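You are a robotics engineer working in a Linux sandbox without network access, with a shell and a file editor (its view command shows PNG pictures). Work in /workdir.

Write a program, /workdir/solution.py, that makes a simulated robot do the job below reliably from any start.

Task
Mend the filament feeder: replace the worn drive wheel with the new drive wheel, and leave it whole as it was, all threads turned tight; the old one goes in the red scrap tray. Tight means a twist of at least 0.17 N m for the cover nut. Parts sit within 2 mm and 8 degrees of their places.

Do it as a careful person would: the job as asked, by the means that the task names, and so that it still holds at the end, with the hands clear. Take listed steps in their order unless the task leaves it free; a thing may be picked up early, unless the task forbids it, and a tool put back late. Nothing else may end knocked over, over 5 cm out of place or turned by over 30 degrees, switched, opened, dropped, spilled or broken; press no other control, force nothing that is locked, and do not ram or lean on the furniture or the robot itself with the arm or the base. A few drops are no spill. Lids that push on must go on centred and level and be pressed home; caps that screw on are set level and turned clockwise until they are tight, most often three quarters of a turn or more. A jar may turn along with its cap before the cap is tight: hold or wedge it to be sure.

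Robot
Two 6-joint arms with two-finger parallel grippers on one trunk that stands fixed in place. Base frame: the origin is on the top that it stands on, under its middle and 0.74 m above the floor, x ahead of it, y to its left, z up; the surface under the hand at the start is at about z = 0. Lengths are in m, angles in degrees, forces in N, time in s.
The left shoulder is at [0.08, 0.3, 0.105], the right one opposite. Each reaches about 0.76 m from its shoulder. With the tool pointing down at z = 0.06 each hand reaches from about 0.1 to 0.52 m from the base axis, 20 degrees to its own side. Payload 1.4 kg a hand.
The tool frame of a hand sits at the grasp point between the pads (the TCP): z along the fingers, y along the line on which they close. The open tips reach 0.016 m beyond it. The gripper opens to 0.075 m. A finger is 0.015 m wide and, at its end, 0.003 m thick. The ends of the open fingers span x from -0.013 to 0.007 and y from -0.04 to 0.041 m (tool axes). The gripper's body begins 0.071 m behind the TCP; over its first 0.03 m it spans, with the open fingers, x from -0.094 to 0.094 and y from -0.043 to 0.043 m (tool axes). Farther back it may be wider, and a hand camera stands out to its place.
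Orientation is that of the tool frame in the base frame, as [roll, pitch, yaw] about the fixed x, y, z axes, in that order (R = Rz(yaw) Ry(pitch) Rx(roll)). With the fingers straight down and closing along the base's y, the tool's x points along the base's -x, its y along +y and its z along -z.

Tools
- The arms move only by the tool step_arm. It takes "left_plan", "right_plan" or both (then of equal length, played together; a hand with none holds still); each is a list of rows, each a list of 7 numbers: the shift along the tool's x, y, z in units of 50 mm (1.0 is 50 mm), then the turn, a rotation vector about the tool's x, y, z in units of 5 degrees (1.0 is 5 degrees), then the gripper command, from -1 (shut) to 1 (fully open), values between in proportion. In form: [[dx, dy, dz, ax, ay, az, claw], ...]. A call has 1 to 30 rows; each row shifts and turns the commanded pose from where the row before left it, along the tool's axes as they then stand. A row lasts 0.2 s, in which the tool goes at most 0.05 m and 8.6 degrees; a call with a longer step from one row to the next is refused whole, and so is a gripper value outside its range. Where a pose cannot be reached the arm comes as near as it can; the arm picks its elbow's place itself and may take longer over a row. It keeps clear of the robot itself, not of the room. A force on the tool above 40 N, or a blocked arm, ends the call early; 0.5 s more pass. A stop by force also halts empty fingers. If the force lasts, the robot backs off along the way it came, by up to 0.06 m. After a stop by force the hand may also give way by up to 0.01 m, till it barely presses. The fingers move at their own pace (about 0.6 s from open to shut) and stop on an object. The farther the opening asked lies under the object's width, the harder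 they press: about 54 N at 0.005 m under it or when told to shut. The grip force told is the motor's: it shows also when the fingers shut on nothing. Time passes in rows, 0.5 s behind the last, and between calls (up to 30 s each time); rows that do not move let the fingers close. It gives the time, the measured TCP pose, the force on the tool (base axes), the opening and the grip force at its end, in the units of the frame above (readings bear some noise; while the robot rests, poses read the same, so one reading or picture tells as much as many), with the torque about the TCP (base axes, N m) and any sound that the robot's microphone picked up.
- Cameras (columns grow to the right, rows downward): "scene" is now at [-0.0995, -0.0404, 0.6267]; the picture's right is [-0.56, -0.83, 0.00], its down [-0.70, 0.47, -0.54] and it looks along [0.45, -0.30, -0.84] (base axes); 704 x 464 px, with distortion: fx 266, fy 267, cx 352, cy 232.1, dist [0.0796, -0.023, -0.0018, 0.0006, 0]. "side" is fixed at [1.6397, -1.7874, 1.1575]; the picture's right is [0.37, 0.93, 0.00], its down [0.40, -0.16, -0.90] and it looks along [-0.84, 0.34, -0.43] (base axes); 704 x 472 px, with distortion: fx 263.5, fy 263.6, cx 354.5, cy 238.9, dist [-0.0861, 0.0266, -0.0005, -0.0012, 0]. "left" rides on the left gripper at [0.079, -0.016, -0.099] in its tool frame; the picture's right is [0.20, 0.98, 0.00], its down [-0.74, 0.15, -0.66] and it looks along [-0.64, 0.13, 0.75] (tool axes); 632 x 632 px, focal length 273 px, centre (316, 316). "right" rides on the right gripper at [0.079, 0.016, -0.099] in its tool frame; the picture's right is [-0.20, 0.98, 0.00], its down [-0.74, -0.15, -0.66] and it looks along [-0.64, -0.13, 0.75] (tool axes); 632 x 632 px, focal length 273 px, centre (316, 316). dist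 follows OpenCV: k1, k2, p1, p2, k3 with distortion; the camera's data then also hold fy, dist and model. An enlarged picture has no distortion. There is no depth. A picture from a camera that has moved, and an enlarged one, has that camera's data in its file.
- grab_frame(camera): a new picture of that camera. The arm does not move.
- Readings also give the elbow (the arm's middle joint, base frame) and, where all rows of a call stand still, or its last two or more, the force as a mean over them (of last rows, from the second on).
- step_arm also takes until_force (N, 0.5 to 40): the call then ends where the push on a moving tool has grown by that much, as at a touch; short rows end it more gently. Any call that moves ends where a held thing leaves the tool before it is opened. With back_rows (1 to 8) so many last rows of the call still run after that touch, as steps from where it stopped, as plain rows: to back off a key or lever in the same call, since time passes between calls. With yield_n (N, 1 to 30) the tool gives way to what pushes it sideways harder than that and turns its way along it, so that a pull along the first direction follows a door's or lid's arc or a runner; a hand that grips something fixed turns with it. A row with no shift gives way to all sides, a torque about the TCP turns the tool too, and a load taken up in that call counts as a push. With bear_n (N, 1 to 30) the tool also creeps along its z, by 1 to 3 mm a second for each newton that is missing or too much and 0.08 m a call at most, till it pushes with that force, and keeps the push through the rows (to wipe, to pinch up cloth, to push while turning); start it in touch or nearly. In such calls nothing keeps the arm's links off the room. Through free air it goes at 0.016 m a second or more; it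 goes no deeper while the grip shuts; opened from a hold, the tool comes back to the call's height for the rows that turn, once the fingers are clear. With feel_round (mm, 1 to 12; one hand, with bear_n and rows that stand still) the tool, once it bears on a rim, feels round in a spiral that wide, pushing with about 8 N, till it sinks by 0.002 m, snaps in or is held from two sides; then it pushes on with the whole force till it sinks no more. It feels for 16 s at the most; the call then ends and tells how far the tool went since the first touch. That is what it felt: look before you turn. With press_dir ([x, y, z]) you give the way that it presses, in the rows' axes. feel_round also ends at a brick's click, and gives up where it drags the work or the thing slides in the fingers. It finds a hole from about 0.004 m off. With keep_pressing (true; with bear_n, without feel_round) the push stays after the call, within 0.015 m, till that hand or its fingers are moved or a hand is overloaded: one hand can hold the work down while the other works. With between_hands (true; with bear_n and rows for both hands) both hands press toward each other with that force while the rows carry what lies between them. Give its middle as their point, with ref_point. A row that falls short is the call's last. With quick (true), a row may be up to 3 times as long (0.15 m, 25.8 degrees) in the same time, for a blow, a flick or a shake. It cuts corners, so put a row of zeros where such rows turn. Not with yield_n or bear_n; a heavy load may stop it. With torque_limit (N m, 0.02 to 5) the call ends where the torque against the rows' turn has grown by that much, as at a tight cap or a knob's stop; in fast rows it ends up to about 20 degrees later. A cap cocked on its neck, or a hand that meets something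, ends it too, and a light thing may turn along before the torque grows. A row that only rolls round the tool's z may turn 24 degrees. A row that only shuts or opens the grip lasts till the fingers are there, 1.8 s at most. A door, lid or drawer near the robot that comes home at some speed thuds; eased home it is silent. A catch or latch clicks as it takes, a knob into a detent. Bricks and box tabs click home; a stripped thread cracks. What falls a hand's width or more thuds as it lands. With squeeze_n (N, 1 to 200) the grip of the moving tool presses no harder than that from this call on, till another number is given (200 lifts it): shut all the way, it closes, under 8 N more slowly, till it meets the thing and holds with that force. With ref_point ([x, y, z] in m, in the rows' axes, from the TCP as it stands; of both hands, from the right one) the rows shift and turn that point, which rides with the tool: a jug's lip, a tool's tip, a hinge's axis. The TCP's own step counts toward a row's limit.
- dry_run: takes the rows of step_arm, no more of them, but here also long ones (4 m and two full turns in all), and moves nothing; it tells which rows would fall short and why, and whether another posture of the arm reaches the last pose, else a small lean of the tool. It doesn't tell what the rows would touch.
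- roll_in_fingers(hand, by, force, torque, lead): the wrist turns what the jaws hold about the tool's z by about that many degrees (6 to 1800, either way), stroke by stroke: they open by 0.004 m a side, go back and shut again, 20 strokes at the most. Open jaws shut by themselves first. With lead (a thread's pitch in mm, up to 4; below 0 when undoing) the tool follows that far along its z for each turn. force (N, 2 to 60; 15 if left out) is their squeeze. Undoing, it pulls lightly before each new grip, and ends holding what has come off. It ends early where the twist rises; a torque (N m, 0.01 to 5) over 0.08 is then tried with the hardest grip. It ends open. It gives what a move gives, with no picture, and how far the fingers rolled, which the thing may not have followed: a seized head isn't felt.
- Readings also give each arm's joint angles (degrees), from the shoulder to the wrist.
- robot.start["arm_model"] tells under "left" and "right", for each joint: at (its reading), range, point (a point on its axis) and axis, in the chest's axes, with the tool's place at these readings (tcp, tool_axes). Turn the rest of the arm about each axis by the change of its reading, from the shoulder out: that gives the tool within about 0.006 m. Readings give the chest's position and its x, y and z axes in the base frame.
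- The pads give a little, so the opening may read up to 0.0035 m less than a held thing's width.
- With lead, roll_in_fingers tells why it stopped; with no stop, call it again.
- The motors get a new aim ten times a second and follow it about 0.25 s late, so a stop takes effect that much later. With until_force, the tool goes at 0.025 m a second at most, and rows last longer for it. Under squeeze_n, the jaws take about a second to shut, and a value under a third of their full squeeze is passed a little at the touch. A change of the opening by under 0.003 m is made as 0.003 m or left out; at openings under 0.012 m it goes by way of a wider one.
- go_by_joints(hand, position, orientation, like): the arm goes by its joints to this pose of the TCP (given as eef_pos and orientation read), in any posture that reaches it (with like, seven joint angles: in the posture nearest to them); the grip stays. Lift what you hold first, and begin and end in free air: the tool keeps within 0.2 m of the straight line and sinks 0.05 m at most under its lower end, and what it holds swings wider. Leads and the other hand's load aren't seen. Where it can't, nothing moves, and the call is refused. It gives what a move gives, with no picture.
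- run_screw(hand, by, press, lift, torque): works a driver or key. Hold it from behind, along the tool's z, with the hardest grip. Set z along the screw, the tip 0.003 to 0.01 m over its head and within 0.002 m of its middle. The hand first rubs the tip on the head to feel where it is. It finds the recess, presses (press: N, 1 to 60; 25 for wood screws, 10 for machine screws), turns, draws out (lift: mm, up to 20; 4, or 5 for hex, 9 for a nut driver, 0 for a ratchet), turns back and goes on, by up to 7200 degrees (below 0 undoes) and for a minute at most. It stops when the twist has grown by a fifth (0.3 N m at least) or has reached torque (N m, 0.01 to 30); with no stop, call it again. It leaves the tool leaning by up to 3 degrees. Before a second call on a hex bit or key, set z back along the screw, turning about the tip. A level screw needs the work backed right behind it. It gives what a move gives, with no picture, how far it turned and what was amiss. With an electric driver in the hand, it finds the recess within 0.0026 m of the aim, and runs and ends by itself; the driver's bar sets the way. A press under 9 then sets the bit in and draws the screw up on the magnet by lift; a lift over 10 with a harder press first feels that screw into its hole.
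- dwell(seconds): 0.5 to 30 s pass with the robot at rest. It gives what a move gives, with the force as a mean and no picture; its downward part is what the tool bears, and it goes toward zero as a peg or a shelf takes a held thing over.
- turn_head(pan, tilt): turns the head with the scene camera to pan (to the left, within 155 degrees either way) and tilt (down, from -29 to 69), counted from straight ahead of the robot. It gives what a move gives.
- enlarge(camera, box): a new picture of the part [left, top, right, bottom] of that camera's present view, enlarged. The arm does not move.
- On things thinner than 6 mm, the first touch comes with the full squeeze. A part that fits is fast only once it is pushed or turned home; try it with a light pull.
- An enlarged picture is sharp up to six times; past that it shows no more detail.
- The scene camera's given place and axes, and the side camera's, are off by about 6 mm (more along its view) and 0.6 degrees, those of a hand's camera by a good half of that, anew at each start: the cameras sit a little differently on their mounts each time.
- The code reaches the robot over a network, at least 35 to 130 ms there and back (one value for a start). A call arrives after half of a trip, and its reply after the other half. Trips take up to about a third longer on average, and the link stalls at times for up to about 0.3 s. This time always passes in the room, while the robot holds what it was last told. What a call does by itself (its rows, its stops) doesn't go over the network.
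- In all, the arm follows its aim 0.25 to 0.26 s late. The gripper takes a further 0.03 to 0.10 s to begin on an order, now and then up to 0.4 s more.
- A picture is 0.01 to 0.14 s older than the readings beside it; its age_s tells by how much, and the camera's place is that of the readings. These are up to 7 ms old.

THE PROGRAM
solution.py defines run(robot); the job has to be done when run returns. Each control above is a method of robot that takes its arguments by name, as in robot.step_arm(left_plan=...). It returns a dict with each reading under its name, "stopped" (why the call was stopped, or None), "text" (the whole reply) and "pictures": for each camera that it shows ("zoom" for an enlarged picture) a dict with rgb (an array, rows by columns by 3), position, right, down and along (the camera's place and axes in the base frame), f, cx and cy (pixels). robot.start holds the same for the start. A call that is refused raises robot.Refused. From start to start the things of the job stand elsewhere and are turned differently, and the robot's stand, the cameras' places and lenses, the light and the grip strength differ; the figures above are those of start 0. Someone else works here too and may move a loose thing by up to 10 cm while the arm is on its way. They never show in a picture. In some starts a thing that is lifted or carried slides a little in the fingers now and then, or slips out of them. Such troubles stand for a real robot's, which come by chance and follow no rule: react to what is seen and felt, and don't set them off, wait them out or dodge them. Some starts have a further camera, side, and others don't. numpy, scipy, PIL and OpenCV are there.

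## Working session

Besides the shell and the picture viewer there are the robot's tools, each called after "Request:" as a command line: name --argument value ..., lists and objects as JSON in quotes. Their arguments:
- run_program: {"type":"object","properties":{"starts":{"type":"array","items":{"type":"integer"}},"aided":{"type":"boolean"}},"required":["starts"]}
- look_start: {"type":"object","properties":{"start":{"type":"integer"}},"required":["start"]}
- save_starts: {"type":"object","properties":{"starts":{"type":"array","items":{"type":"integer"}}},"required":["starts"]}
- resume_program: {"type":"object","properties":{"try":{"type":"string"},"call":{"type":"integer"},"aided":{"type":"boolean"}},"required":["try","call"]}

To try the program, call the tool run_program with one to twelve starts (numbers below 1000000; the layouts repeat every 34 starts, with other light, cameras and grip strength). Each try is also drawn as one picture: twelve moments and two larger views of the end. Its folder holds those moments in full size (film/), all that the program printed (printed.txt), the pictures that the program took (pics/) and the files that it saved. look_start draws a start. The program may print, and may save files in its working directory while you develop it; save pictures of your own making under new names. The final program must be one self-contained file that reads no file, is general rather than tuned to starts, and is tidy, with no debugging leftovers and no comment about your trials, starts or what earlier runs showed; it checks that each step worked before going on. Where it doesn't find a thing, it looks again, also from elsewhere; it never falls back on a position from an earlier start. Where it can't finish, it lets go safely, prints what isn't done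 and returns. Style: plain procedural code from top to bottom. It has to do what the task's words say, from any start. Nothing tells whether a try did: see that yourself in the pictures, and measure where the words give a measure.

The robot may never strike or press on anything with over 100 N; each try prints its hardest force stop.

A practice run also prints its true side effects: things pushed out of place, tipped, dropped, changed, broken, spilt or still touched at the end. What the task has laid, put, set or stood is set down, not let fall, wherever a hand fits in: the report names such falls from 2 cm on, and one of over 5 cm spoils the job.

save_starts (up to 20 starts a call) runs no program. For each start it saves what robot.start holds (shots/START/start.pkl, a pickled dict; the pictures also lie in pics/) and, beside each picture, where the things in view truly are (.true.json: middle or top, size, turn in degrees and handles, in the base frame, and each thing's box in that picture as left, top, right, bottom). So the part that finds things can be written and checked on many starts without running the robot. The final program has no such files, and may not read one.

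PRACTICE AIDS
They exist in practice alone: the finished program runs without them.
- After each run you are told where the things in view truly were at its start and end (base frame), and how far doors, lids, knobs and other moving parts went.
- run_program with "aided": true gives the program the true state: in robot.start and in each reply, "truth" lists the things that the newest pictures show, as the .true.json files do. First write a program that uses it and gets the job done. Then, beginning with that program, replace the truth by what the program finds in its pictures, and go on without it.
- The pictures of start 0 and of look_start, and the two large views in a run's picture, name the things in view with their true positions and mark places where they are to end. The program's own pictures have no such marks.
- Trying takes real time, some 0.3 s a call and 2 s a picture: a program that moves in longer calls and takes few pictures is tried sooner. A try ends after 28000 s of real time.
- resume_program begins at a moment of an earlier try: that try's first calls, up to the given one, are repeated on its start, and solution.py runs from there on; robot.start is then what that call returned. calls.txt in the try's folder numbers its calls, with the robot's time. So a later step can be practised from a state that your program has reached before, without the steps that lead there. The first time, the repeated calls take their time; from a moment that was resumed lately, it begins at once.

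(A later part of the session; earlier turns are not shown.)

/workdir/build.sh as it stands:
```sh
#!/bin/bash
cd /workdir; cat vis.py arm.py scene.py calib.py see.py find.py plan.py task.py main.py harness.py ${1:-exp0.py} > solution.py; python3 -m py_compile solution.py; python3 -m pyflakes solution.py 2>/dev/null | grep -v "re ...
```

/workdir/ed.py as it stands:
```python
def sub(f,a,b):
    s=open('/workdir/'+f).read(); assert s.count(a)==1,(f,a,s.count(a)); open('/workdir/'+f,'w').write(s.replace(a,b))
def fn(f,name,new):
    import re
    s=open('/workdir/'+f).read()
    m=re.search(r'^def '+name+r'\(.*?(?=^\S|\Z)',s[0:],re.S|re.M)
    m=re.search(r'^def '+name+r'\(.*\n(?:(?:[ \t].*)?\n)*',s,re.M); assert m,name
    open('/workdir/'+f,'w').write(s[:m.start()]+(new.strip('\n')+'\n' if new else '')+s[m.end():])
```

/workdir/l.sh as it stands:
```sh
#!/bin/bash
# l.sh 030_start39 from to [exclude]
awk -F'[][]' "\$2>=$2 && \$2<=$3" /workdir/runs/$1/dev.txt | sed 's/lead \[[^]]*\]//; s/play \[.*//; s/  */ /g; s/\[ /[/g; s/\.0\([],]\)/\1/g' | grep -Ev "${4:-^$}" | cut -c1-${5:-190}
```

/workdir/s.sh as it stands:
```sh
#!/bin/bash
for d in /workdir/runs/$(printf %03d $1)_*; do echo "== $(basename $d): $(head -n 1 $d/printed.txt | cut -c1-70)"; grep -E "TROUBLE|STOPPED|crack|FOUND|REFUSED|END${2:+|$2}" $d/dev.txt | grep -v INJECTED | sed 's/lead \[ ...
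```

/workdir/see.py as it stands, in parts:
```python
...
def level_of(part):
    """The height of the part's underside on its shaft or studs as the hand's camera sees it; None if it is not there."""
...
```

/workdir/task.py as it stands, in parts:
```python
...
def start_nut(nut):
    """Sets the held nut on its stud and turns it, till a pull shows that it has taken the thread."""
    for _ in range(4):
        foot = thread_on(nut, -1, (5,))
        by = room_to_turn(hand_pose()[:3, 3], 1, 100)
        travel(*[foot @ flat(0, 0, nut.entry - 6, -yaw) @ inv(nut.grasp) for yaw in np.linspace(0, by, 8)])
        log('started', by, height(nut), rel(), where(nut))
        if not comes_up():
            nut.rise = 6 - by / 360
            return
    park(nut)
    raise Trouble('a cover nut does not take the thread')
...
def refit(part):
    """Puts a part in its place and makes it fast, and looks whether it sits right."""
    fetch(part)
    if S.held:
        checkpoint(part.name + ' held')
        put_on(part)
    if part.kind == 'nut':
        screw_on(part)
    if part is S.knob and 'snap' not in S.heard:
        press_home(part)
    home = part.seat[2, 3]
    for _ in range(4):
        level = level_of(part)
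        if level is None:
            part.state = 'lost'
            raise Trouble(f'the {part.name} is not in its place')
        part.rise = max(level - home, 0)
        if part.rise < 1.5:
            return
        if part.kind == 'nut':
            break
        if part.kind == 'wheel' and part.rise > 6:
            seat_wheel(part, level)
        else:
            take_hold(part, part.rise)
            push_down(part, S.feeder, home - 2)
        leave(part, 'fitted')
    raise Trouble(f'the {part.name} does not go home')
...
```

Request:
run_program --starts '[68,69,70,71,72,73,74,75,76,77,78,79]'

```text
start 68: the program ran to its end; ended at 1473 s after 685 calls; force stops 0; side effects: none; picture: runs/040_start68/film.png
truly, at the start (base frame, m): new drive wheel middle [0.256, -0.086, 0.009], turned -29.0 degrees; feeder cover middle [0.322, -0.212, 0.074], turned -52.0 degrees; cover nut middle [0.294, -0.175, 0.085], turned -52.0 degrees; cover nut middle [0.35, -0.248, 0.085], turned -52.0 degrees; feed knob middle [0.322, -0.212, 0.089], turned -52.0 degrees; red scrap tray top [0.51, -0.366, 0.003], turned -79.0 degrees; red scrap tray middle [0.51, -0.366, 0.015], turned -79.0 degrees; masking tape middle [0.301, 0.429, 0.013], turned -52.0 degrees; leaflet middle [0.59, -0.065, 0.133], turned -46.0 degrees
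truly, at the end (base frame, m): feeder cover middle [0.322, -0.211, 0.074], turned -53.0 degrees; cover nut middle [0.294, -0.175, 0.085], turned 45.0 degrees; cover nut middle [0.35, -0.248, 0.085], turned -24.0 degrees; feed knob middle [0.322, -0.212, 0.089], turned -53.0 degrees; worn drive wheel middle [0.511, -0.368, 0.013], turned -82.0 degrees; red scrap tray top [0.51, -0.366, 0.003], turned -79.0 degrees; masking tape middle [0.301, 0.429, 0.013], turned -52.0 degrees; red scrap tray middle [0.51, -0.366, 0.015], turned -79.0 degrees
The feeder is mended and the worn wheel is in the scrap tray.

start 69: the program ran to its end; ended at 1405 s after 654 calls; force stops 0; side effects: none; picture: runs/040_start69/film.png
truly, at the start (base frame, m): new drive wheel middle [0.444, -0.439, 0.009], turned -134.0 degrees; feeder cover middle [0.353, -0.233, 0.074], turned -39.0 degrees; cover nut middle [0.317, -0.204, 0.085], turned -39.0 degrees; cover nut middle [0.388, -0.262, 0.085], turned -39.0 degrees; feed knob middle [0.353, -0.233, 0.089], turned -39.0 degrees; red scrap tray top [0.527, -0.343, 0.003], turned 7.0 degrees; red scrap tray middle [0.527, -0.343, 0.015], turned 7.0 degrees; masking tape middle [0.19, 0.387, 0.013], turned -39.0 degrees; leaflet middle [0.598, -0.048, 0.133], turned -37.0 degrees
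truly, at the end (base frame, m): feeder cover middle [0.352, -0.233, 0.074], turned -40.0 degrees; cover nut middle [0.317, -0.204, 0.085], turned 73.0 degrees; cover nut middle [0.388, -0.262, 0.085], turned 44.0 degrees; feed knob middle [0.353, -0.233, 0.089], turned -40.0 degrees; worn drive wheel middle [0.507, -0.347, 0.013], turned 5.0 degrees; red scrap tray top [0.527, -0.343, 0.003], turned 7.0 degrees; masking tape middle [0.19, 0.387, 0.013], turned -39.0 degrees; leaflet middle [0.598, -0.048, 0.133], turned -37.0 degrees; red scrap tray middle [0.527, -0.343, 0.015], turned 7.0 degrees
The feeder is mended and the worn wheel is in the scrap tray.

start 70: the program ran to its end; ended at 1514 s after 708 calls; force stops 0; side effects: none; picture: runs/040_start70/film.png
truly, at the start (base frame, m): new drive wheel middle [0.297, -0.226, 0.009], turned -136.0 degrees; feeder cover middle [0.295, -0.07, 0.074], turned -7.0 degrees; cover nut middle [0.249, -0.065, 0.085], turned -7.0 degrees; cover nut middle [0.34, -0.076, 0.085], turned -7.0 degrees; feed knob middle [0.295, -0.07, 0.089], turned -7.0 degrees; red scrap tray top [0.579, -0.163, 0.003], turned -69.0 degrees; leaflet middle [0.334, 0.096, 0.133], turned -7.0 degrees; red scrap tray middle [0.579, -0.163, 0.015], turned -69.0 degrees; notepad middle [0.802, 0.222, 0.004], turned 81.0 degrees
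truly, at the end (base frame, m): feeder cover middle [0.294, -0.07, 0.074], turned -7.0 degrees; cover nut middle [0.249, -0.065, 0.085], turned 84.0 degrees; cover nut middle [0.34, -0.076, 0.085], turned 77.0 degrees; feed knob middle [0.295, -0.07, 0.089], turned -7.0 degrees; worn drive wheel middle [0.57, -0.147, 0.013], turned 132.0 degrees; red scrap tray top [0.578, -0.164, 0.003], turned -69.0 degrees; leaflet middle [0.334, 0.096, 0.133], turned -7.0 degrees; notepad middle [0.802, 0.222, 0.004], turned 81.0 degrees
The feeder is mended and the worn wheel is in the scrap tray.

start 71: the program ran to its end; ended at 1467 s after 673 calls; force stops 0; side effects: none; picture: runs/040_start71/film.png
truly, at the start (base frame, m): new drive wheel middle [0.196, 0.101, 0.009], turned -111.0 degrees; feeder cover middle [0.311, 0.17, 0.074], turned -133.0 degrees; cover nut middle [0.342, 0.204, 0.085], turned -133.0 degrees; feed knob middle [0.311, 0.17, 0.089], turned -133.0 degrees; red scrap tray top [0.238, -0.037, 0.003], turned -147.0 degrees; notepad middle [0.252, -0.413, 0.004], turned -45.0 degrees; red scrap tray middle [0.238, -0.037, 0.015], turned -147.0 degrees; leaflet middle [0.572, 0.017, 0.133], turned -134.0 degrees
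truly, at the end (base frame, m): new drive wheel middle [0.311, 0.17, 0.051], turned -10.0 degrees; feeder cover middle [0.311, 0.17, 0.074], turned -133.0 degrees; cover nut middle [0.342, 0.204, 0.085], turned -42.0 degrees; feed knob middle [0.311, 0.17, 0.089], turned -132.0 degrees; worn drive wheel middle [0.24, -0.033, 0.013], turned -147.0 degrees; red scrap tray top [0.238, -0.037, 0.003], turned -147.0 degrees; notepad middle [0.252, -0.413, 0.004], turned -45.0 degrees; red scrap tray middle [0.238, -0.037, 0.015], turned -147.0 degrees; leaflet middle [0.572, 0.017, 0.133], turned -134.0 degrees
The feeder is mended and the worn wheel is in the scrap tray.

start 72: the program ran to its end; ended at 1665 s after 802 calls; force stops 0; side effects: none; picture: runs/040_start72/film.png
truly, at the start (base frame, m): new drive wheel middle [0.399, -0.126, 0.009], turned 8.0 degrees; feeder cover middle [0.377, -0.199, 0.074], turned -35.0 degrees; cover nut middle [0.339, -0.173, 0.085], turned -35.0 degrees; cover nut middle [0.414, -0.226, 0.085], turned -35.0 degrees; feed knob middle [0.377, -0.199, 0.089], turned -35.0 degrees; worn drive wheel middle [0.377, -0.199, 0.051], turned -35.0 degrees; red scrap tray top [0.486, -0.306, 0.003], turned -37.0 degrees; red scrap tray middle [0.486, -0.306, 0.015], turned -37.0 degrees; masking tape middle [0.166, 0.407, 0.013], turned -35.0 degrees; leaflet middle [0.552, 0.067, 0.133], turned -29.0 degrees
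truly, at the end (base frame, m): feeder cover middle [0.376, -0.199, 0.074], turned -35.0 degrees; cover nut middle [0.339, -0.173, 0.085], turned 55.0 degrees; cover nut middle [0.414, -0.226, 0.085], turned 38.0 degrees; feed knob middle [0.377, -0.199, 0.089], turned -36.0 degrees; worn drive wheel middle [0.486, -0.306, 0.013], turned -36.0 degrees; red scrap tray top [0.486, -0.306, 0.003], turned -37.0 degrees; masking tape middle [0.166, 0.407, 0.013], turned -35.0 degrees; leaflet middle [0.552, 0.067, 0.133], turned -29.0 degrees; red scrap tray middle [0.486, -0.306, 0.015], turned -37.0 degrees
The feeder is mended and the worn wheel is in the scrap tray.

start 73: the program ran to its end; ended at 1427 s after 692 calls; force stops 0; side effects: none; picture: runs/040_start73/film.png
truly, at the start (base frame, m): new drive wheel middle [0.48, -0.178, 0.009], turned -28.0 degrees; feeder cover middle [0.368, -0.195, 0.074], turned 148.0 degrees; cover nut middle [0.407, -0.219, 0.085], turned 148.0 degrees; cover nut middle [0.329, -0.171, 0.085], turned 148.0 degrees; feed knob middle [0.368, -0.195, 0.089], turned 148.0 degrees; worn drive wheel middle [0.368, -0.195, 0.051], turned 148.0 degrees; red scrap tray top [0.238, -0.079, 0.003], turned -51.0 degrees; leaflet middle [0.313, -0.495, 0.133], turned 157.0 degrees; red scrap tray middle [0.238, -0.079, 0.015], turned -51.0 degrees
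truly, at the end (base frame, m): new drive wheel middle [0.368, -0.195, 0.051], turned -92.0 degrees; feeder cover middle [0.368, -0.195, 0.074], turned 148.0 degrees; cover nut middle [0.407, -0.219, 0.085], turned -106.0 degrees; cover nut middle [0.329, -0.171, 0.085], turned -105.0 degrees; feed knob middle [0.368, -0.195, 0.089], turned 148.0 degrees; worn drive wheel middle [0.235, -0.077, 0.013], turned -51.0 degrees; red scrap tray top [0.238, -0.079, 0.003], turned -51.0 degrees; leaflet middle [0.313, -0.495, 0.133], turned 157.0 degrees; red scrap tray middle [0.238, -0.079, 0.015], turned -51.0 degrees
The feeder is mended and the worn wheel is in the scrap tray.

start 74: the program ran to its end; ended at 1501 s after 700 calls; force stops 0; side effects: none; picture: runs/040_start74/film.png
truly, at the start (base frame, m): new drive wheel middle [0.414, -0.46, 0.009], turned 122.0 degrees; feeder cover middle [0.313, -0.211, 0.074], turned -48.0 degrees; cover nut middle [0.282, -0.177, 0.085], turned -48.0 degrees; cover nut middle [0.344, -0.245, 0.085], turned -48.0 degrees; feed knob middle [0.313, -0.211, 0.089], turned -48.0 degrees; red scrap tray top [0.502, -0.304, 0.003], turned -53.0 degrees; red scrap tray middle [0.502, -0.304, 0.015], turned -53.0 degrees; masking tape middle [0.245, 0.426, 0.013], turned -48.0 degrees; leaflet middle [0.483, -0.005, 0.133], turned -49.0 degrees
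truly, at the end (base frame, m): feeder cover middle [0.312, -0.211, 0.074], turned -48.0 degrees; cover nut middle [0.282, -0.177, 0.085], turned 98.0 degrees; cover nut middle [0.344, -0.245, 0.085], turned 64.0 degrees; feed knob middle [0.313, -0.211, 0.089], turned -48.0 degrees; worn drive wheel middle [0.5, -0.305, 0.013], turned -54.0 degrees; red scrap tray top [0.502, -0.304, 0.003], turned -53.0 degrees; masking tape middle [0.245, 0.426, 0.013], turned -48.0 degrees; leaflet middle [0.483, -0.005, 0.133], turned -49.0 degrees; red scrap tray middle [0.502, -0.304, 0.015], turned -53.0 degrees
The feeder is mended and the worn wheel is in the scrap tray.

start 75: the program ran to its end; ended at 1547 s after 690 calls; force stops 0; side effects: none; picture: runs/040_start75/film.png
truly, at the start (base frame, m): new drive wheel middle [0.171, 0.21, 0.009], turned -132.0 degrees; feeder cover middle [0.296, 0.201, 0.074], turned -120.0 degrees; cover nut middle [0.319, 0.241, 0.085], turned -120.0 degrees; cover nut middle [0.273, 0.161, 0.085], turned -120.0 degrees; feed knob middle [0.296, 0.201, 0.089], turned -120.0 degrees; red scrap tray top [0.187, -0.015, 0.003], turned 53.0 degrees; notepad middle [0.362, -0.381, 0.004], turned -32.0 degrees; leaflet middle [0.565, 0.078, 0.133], turned -133.0 degrees; red scrap tray middle [0.187, -0.015, 0.015], turned 53.0 degrees; pen pot middle [0.223, -0.671, 0.049], turned -120.0 degrees
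truly, at the end (base frame, m): feeder cover middle [0.296, 0.2, 0.074], turned -120.0 degrees; cover nut middle [0.319, 0.241, 0.085], turned -31.0 degrees; cover nut middle [0.273, 0.161, 0.085], turned 35.0 degrees; feed knob middle [0.296, 0.201, 0.089], turned -120.0 degrees; worn drive wheel middle [0.189, -0.018, 0.013], turned 53.0 degrees; red scrap tray top [0.187, -0.015, 0.003], turned 53.0 degrees; notepad middle [0.362, -0.381, 0.004], turned -32.0 degrees; red scrap tray middle [0.187, -0.015, 0.015], turned 53.0 degrees; leaflet middle [0.565, 0.078, 0.133], turned -133.0 degrees; pen pot middle [0.223, -0.671, 0.049], turned -120.0 degrees
The feeder is mended and the worn wheel is in the scrap tray.

start 76: the program ran to its end; ended at 1498 s after 677 calls; force stops 0; side effects: none; picture: runs/040_start76/film.png
truly, at the start (base frame, m): new drive wheel middle [0.178, -0.183, 0.009], turned 110.0 degrees; feeder cover middle [0.296, -0.142, 0.074], turned -81.0 degrees; cover nut middle [0.289, -0.097, 0.085], turned -81.0 degrees; cover nut middle [0.303, -0.188, 0.085], turned -81.0 degrees; feed knob middle [0.296, -0.142, 0.089], turned -81.0 degrees; worn drive wheel middle [0.296, -0.142, 0.051], turned -81.0 degrees; red scrap tray top [0.364, -0.352, 0.003], turned -87.0 degrees; red scrap tray middle [0.364, -0.352, 0.015], turned -87.0 degrees; masking tape middle [0.588, 0.429, 0.013], turned -81.0 degrees; leaflet middle [0.592, -0.117, 0.133], turned -79.0 degrees; notepad middle [0.713, -0.554, 0.004], turned 7.0 degrees
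truly, at the end (base frame, m): new drive wheel middle [0.296, -0.142, 0.051], turned 101.0 degrees; feeder cover middle [0.296, -0.143, 0.074], turned -81.0 degrees; cover nut middle [0.289, -0.097, 0.085], turned 40.0 degrees; cover nut middle [0.303, -0.188, 0.085], turned 92.0 degrees; feed knob middle [0.296, -0.142, 0.089], turned -81.0 degrees; worn drive wheel middle [0.363, -0.353, 0.013], turned 93.0 degrees; red scrap tray top [0.364, -0.352, 0.003], turned -87.0 degrees; red scrap tray middle [0.364, -0.352, 0.015], turned -87.0 degrees; masking tape middle [0.588, 0.429, 0.013], turned -81.0 degrees
The feeder is mended and the worn wheel is in the scrap tray.

start 77: the program ran to its end; ended at 1486 s after 670 calls; force stops 0; side effects: none; picture: runs/040_start77/film.png
truly, at the start (base frame, m): new drive wheel middle [0.291, -0.315, 0.009], turned 41.0 degrees; feeder cover middle [0.301, -0.184, 0.074], turned -43.0 degrees; cover nut middle [0.268, -0.152, 0.085], turned -43.0 degrees; cover nut middle [0.335, -0.215, 0.085], turned -43.0 degrees; feed knob middle [0.301, -0.184, 0.089], turned -43.0 degrees; red scrap tray top [0.449, -0.418, 0.003], turned -138.0 degrees; red scrap tray middle [0.449, -0.418, 0.015], turned -138.0 degrees; leaflet middle [0.482, 0.014, 0.133], turned -30.0 degrees
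truly, at the end (base frame, m): feeder cover middle [0.301, -0.184, 0.074], turned -44.0 degrees; cover nut middle [0.268, -0.152, 0.085], turned 131.0 degrees; cover nut middle [0.335, -0.215, 0.085], turned -38.0 degrees; feed knob middle [0.301, -0.184, 0.089], turned -43.0 degrees; worn drive wheel middle [0.452, -0.42, 0.013], turned 39.0 degrees; red scrap tray top [0.449, -0.418, 0.003], turned -138.0 degrees; leaflet middle [0.482, 0.014, 0.133], turned -30.0 degrees; red scrap tray middle [0.449, -0.418, 0.015], turned -138.0 degrees
The feeder is mended and the worn wheel is in the scrap tray.

start 78: the program ran to its end; ended at 1631 s after 720 calls; force stops 0; side effects: none; picture: runs/040_start78/film.png
truly, at the start (base frame, m): new drive wheel middle [0.108, 0.088, 0.009], turned -159.0 degrees; feeder cover middle [0.298, 0.211, 0.074], turned -128.0 degrees; cover nut middle [0.326, 0.247, 0.085], turned -128.0 degrees; cover nut middle [0.27, 0.174, 0.085], turned -128.0 degrees; feed knob middle [0.298, 0.211, 0.089], turned -128.0 degrees; red scrap tray top [0.232, -0.018, 0.003], turned -124.0 degrees; notepad middle [0.288, -0.375, 0.004], turned -40.0 degrees; red scrap tray middle [0.232, -0.018, 0.015], turned -124.0 degrees; leaflet middle [0.546, 0.03, 0.133], turned -141.0 degrees
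truly, at the end (base frame, m): feeder cover middle [0.297, 0.21, 0.074], turned -128.0 degrees; cover nut middle [0.326, 0.247, 0.085], turned -153.0 degrees; cover nut middle [0.27, 0.174, 0.085], turned 36.0 degrees; feed knob middle [0.298, 0.211, 0.089], turned -128.0 degrees; worn drive wheel middle [0.237, -0.016, 0.013], turned 140.0 degrees; red scrap tray top [0.232, -0.018, 0.003], turned -124.0 degrees; notepad middle [0.288, -0.375, 0.004], turned -40.0 degrees; red scrap tray middle [0.232, -0.018, 0.015], turned -124.0 degrees; leaflet middle [0.546, 0.03, 0.133], turned -141.0 degrees
The feeder is mended and the worn wheel is in the scrap tray.

start 79: the program ran to its end; ended at 1473 s after 699 calls; force stops 0; side effects: none; picture: runs/040_start79/film.png
truly, at the start (base frame, m): new drive wheel middle [0.308, -0.352, 0.009], turned -110.0 degrees; feeder cover middle [0.337, -0.183, 0.074], turned -38.0 degrees; cover nut middle [0.3, -0.155, 0.085], turned -38.0 degrees; cover nut middle [0.373, -0.211, 0.085], turned -38.0 degrees; feed knob middle [0.337, -0.183, 0.089], turned -38.0 degrees; worn drive wheel middle [0.337, -0.183, 0.051], turned -38.0 degrees; red scrap tray top [0.525, -0.263, 0.003], turned -62.0 degrees; red scrap tray middle [0.525, -0.263, 0.015], turned -62.0 degrees; masking tape middle [0.153, 0.431, 0.013], turned -38.0 degrees; leaflet middle [0.588, 0.032, 0.133], turned -40.0 degrees
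truly, at the end (base frame, m): feeder cover middle [0.336, -0.183, 0.074], turned -38.0 degrees; cover nut middle [0.3, -0.155, 0.085], turned 76.0 degrees; cover nut middle [0.373, -0.211, 0.085], turned 77.0 degrees; feed knob middle [0.337, -0.183, 0.089], turned -37.0 degrees; worn drive wheel middle [0.526, -0.264, 0.013], turned -64.0 degrees; red scrap tray top [0.525, -0.262, 0.003], turned -62.0 degrees; masking tape middle [0.153, 0.431, 0.013], turned -38.0 degrees; leaflet middle [0.588, 0.032, 0.133], turned -40.0 degrees; red scrap tray middle [0.525, -0.262, 0.015], turned -62.0 degrees
The feeder is mended and the worn wheel is in the scrap tray.
```

```bash
cd /workdir && ./s.sh 40 "twists|TEXT" 170 | grep -v "heard: pop\|heard: snap" | cut -c1-170
```

```text
== 040_start68: The feeder is mended and the worn wheel is in the scrap tray.
[33] FOUND new wheel [137 -26 9] tilt 0
[144] STOPPED step_arm stopped in row 20 (right hand): the held thing left the tool; 
[144] T cover nut left the fingers [-102 126 106] tilt 1
[151] FOUND cover nut [-72 106 3] tilt 3
[526] twists [0 0 0 0 0 0 0] [-47 0 84] tilt 1
[642] twists [0 0 0 0 0 0] [46 -0 85] tilt 1
[685] END 1472 0
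== 040_start69: The feeder is mended and the worn wheel is in the scrap tray.
[32] FOUND new wheel [-204 102 8] tilt 1
[505] twists [0 0 0] [-45 -0 84] tilt 0
[605] twists [0 0 0] [47 -0 84] tilt 0
[654] END 1405 0
== 040_start70: The feeder is mended and the worn wheel is in the scrap tray.
[33] FOUND new wheel [-19 155 5] tilt 1
[308] TEXT step_arm ['right hand out of reach, approached as far as the arm can: row 4 (row 4: joint 4 at its end (1 is at the shoulder); short by 0 m and 2 degrees)']
[309] T hand could not get where it was sent [-285 44 12] tilt 2
[548] twists [0 0 0 0 0] [-45 -0 84] tilt 0
[667] twists [0 0 0] [46 -0 85] tilt 0
[708] END 1514 0
== 040_start71: The feeder is mended and the worn wheel is in the scrap tray.
[31] FOUND new wheel [-128 38 9] tilt 1
[523] twists [0 0 0 0 0] [-46 -0 84] tilt 0
[626] twists [0 0 0] [46 -0 85] tilt 1
[673] END 1466 0
== 040_start72: The feeder is mended and the worn wheel is in the scrap tray.
[31] FOUND new wheel [24 -73 9] tilt 0
[326] STOPPED step_arm stopped in row 6 (right hand): the held thing left the tool; 
[326] T new wheel left the fingers [21 -73 105] tilt 1
[334] FOUND new wheel [28 -77 14] tilt 89
[363] FOUND new wheel [248 66 18] tilt 87
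[387] FOUND new wheel [257 62 11] tilt 1
[443] STOPPED step_arm stopped in row 12 (right hand): the held thing left the tool; 
[443] T bearing left the fingers [12 35 106] tilt 0
[449] FOUND bearing [29 237 4] tilt 1
[530] T cover nut is not where it was [-22 109 5] tilt 0
[536] FOUND cover nut [53 110 4] tilt 3
[644] twists [0 0 0] [-45 -1 84] tilt 1
[748] twists [0 0 0] [45 0 85] tilt 0
[802] END 1665 0
== 040_start73: The feeder is mended and the worn wheel is in the scrap tray.
[30] FOUND new wheel [-87 -71 9] tilt 2
[529] twists [0 0 0 0 0] [-46 0 84] tilt 0
[658] twists [0 0 0 0 0 0 0] [46 -0 85] tilt 1
[692] END 1427 0
== 040_start74: The feeder is mended and the worn wheel is in the scrap tray.
[32] FOUND new wheel [-252 90 9] tilt 0
[344] T bearing is not where it was [60 -105 5] tilt 1
[351] FOUND bearing [10 -79 4] tilt 0
[543] twists [0 0 0 0 0 0 0 0] [-46 -0 85] tilt 0
[653] twists [0 0 0] [45 -0 85] tilt 0
[700] END 1501 0
== 040_start75: The feeder is mended and the worn wheel is in the scrap tray.
[33] FOUND new wheel [-53 112 7] tilt 0
[291] STOPPED step_arm stopped in row 13 (left hand): the held thing left the tool; 
[291] T worn wheel left the fingers [-0 2 95] tilt 0
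[317] T new wheel is not where it was [-54 111 7] tilt 0
[326] FOUND new wheel [7 115 8] tilt 0
[539] twists [0 0 0] [-45 0 85] tilt 0
[649] twists [0 0 0] [46 0 84] tilt 1
[690] END 1547 0
== 040_start76: The feeder is mended and the worn wheel is in the scrap tray.
[33] FOUND new wheel [-22 122 7] tilt 0
[405] T cover nut is not where it was [70 108 8] tilt 1
[412] FOUND cover nut [-18 158 2] tilt 0
[532] twists [0 0 0 0] [-45 -0 84] tilt 0
[632] twists [0 0 0 0] [46 0 84] tilt 1
[677] END 1497 0
== 040_start77: The feeder is mended and the worn wheel is in the scrap tray.
[31] FOUND new wheel [-83 104 6] tilt 0
[508] twists [0 0 0 0 0 0 0] [-46 -1 85] tilt 0
[632] twists [0 0 0] [46 -0 84] tilt 0
[670] END 1486 0
== 040_start78: The feeder is mended and the worn wheel is in the scrap tray.
[32] FOUND new wheel [-212 75 9] tilt 0
[311] T new wheel is not where it was [-212 78 9] tilt 0
[321] FOUND new wheel [-162 72 10] tilt 0
[557] twists [0 0 0] [-45 -0 85] tilt 1
[674] twists [0 0 0 0] [46 -0 85] tilt 1
[720] END 1630 0
== 040_start79: The feeder is mended and the worn wheel is in the scrap tray.
[31] FOUND new wheel [-80 152 8] tilt 0
[522] twists [0 0 0 0 0] [-45 -1 85] tilt 0
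[639] twists [0 0 0] [45 -0 84] tilt 1
[699] END 1473 0
```

View /workdir/runs/040_start72/film.png

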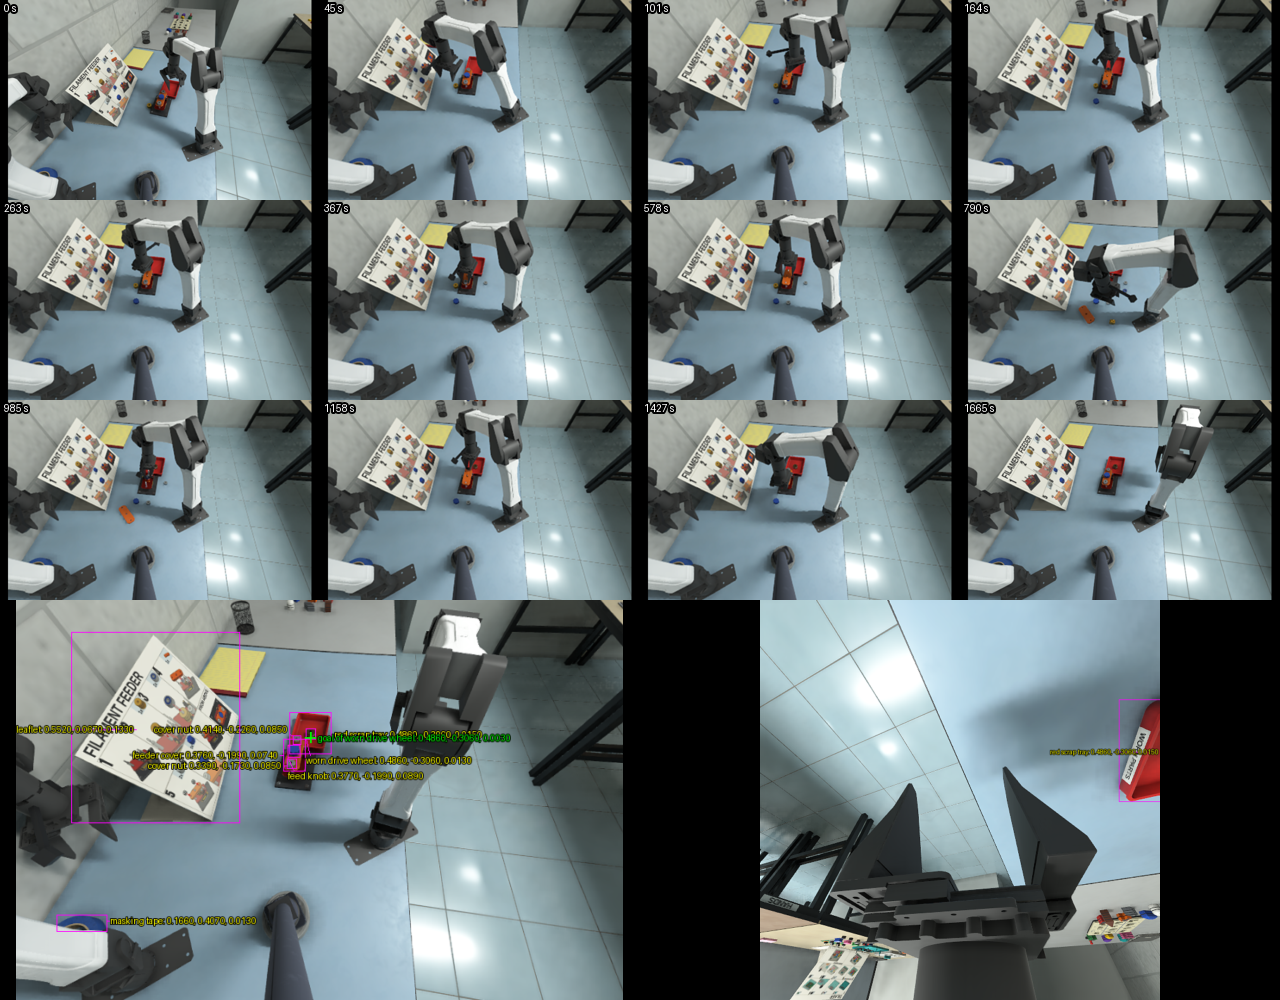

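```bash
cd /workdir && grep -h twists runs/040_*/dev.txt | sed 's/BELIEF.*//'; ./l.sh 040_start69 440 506 "feeder|see " 170 | grep -E "turned|twists|started"; grep -h "level" runs/040_*/dev.txt | sed 's/BELIEF.*//' | awk '{n=NF; k=$3; if(k=="cover"&&$4=="nut")k="nut"; printf "%s %s %s\n",k,$(n-1),$n}' | sort | awk '{a[$1]=a[$1]" "$3"("$2")"} END{for(k in a)print k,a[k]}'
```

```text
[526] twists [0.   0.2  0.16 0.19 0.31 0.37 0.38] 
[642] twists [0.   0.2  0.25 0.32 0.37 0.42] 
[505] twists [0.   0.37 0.41] 
[605] twists [0.   0.38 0.42] 
[548] twists [0.   0.32 0.32 0.36 0.41] 
[667] twists [0.   0.41 0.45] 
[523] twists [0.   0.21 0.33 0.35 0.4 ] 
[626] twists [0.   0.38 0.42] 
[644] twists [0.   0.44 0.45] 
[748] twists [0.   0.42 0.46] 
[529] twists [0.   0.18 0.28 0.34 0.42] 
[658] twists [0.   0.26 0.23 0.22 0.3  0.34 0.4 ] 
[543] twists [0.   0.32 0.31 0.18 0.28 0.29 0.38 0.44] 
[653] twists [0.   0.33 0.4 ] 
[539] twists [0.   0.42 0.49] 
[649] twists [0.   0.37 0.35] 
[532] twists [0.   0.29 0.35 0.43] 
[632] twists [0.   0.31 0.38 0.45] 
[508] twists [0.   0.29 0.26 0.25 0.33 0.37 0.37] 
[632] twists [0.   0.39 0.43] 
[557] twists [0.   0.43 0.37] 
[674] twists [0.   0.28 0.38 0.41] 
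[522] twists [0.   0.26 0.3  0.38 0.44] 
[639] twists [0.   0.35 0.45] 
[444] turned 4.19 0.02 1.71 tip [-46.75 -0.29 89.47] lean [-0.3 -0.02] yaw -60.7 w 22.7 F [2. 0.1 -0.7] M [-0.08 -0.08 0.02] j6 104
[454] turned 3.56 0.08 1.04 tip [-47.31 0.77 89.63] lean [-0.63 0.17] yaw -64.4 w 22.7 F [1. 1.2 0.3] M [-0.05 -0.09 0.08] j6 108
[461] turned 2.92 0.04 1.4 tip [-46.87 -0.27 89.96] lean [-0.26 -0.12] yaw -63.9 w 22.7 F [0.9 1. -0.7] M [0.01 -0.14 0.04] j6 107
[467] turned 2.28 0.07 1.19 tip [-46.96 0.48 87.77] lean [-0.6 -0.14] yaw -64.3 w 22.7 F [1.9 0.5 0.2] M [-0.05 -0.02 0.07] j6 108
[474] turned 1.64 0.03 1.36 tip [-46.72 -0.61 88.3 ] lean [-0.22 -0.42] yaw -63.5 w 22.7 F [1.7 0.4 -0.2] M [-0.09 -0.09 0.03] j6 107
[482] turned 1.0 0.06 1.77 tip [-47.06 -0.05 87.2 ] lean [0.06 -0.3 ] yaw -62.3 w 22.7 F [0.9 0.6 0.1] M [-0.06 -0.19 0.06] j6 105
[489] turned 0.36 0.09 1.98 tip [-47.19 -0.09 85.77] lean [-0.1 -0.48] yaw -61.2 w 23.0 F [1.8 0.9 -0.2] M [-0.03 -0.18 0.09] j6 104
[497] turned 0.0 0.26 2.47 tip [-47.11 0.56 86.09] lean [-0.38 0.06] yaw -61.5 w 22.7 F [1.4 0.2 -0.1] M [-0.01 0.01 0.26] j6 105
[505] twists [0. 0.37 0.41] BELIEF [-45.83 -0.4 84.82] tilt 0
nut  77.87(0.84) 78.11(0.89) 77.85(0.91) 78.97(0.92) 78.13(0.93) 79.65(0.93) 78.2(0.94) 78.56(0.95) 79.26(0.95) 77.88(0.96) 78.65(0.96) 78.97(0.97) 78.1(0.98) 78.14(0.98) 78.78(0.98) 79.24(0.98) 78.14(0.99) 78.62(0.99) 78.72(0.99) 78.77(0.99) 78.99(0.99) 79.1(0.99) 79.15(0.99) 79.27(0.99)
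new  42.16(0.8) 42.51(0.82) 42.65(0.82) 43.17(0.82) 42.81(0.86) 42.11(0.89) 42.32(0.89) 42.18(0.9) 42.42(0.9) 52.57(0.9) 52.85(0.91) 52.55(0.92) 52.3(0.93) 42.74(0.94) 42.33(0.95) 52.46(0.95) 52.53(0.96) 52.7(0.96) 52.75(0.97) 42.39(0.98) 52.13(1.0)
feed  81.54(0.86) 81.81(0.87) 80.88(0.88) 81.14(0.89) 81.26(0.89) 80.76(0.9) 81.24(0.9) 81.71(0.9) 81.46(0.91) 81.67(0.91) 81.19(0.92) 81.41(0.93)
bearing  60.11(0.94) 61.01(0.94) 60.49(0.95) 60.42(0.96) 61.01(0.96) 61.54(0.96) 60.55(0.97) 60.79(0.97) 61.06(0.97) 62.62(0.97) 60.84(0.98) 60.91(0.98) 61.84(0.98) 60.91(0.99) 60.62(1.0)
worn  41.94(0.89)
cover  68.99(0.99) 69.26(0.99) 69.26(0.99) 69.51(0.99) 70.38(0.99) 69.56(1.0) 69.68(1.0) 69.74(1.0) 69.74(1.0) 69.9(1.0) 70.15(1.0) 70.61(1.0)
```

```bash
cd /workdir && cat > e1.py <<'EOF'
from ed import *
sub('task.py', """    for _ in range(4):
        level = level_of(part)""", """    for slack in (1.5, 1.8, 2.1, 2.4):
        level = level_of(part)""")
sub('task.py', "if part.rise < 1.5:", "if part.rise < slack:")
EOF
python3 e1.py; ./build.sh
```

```text
(no output)
```

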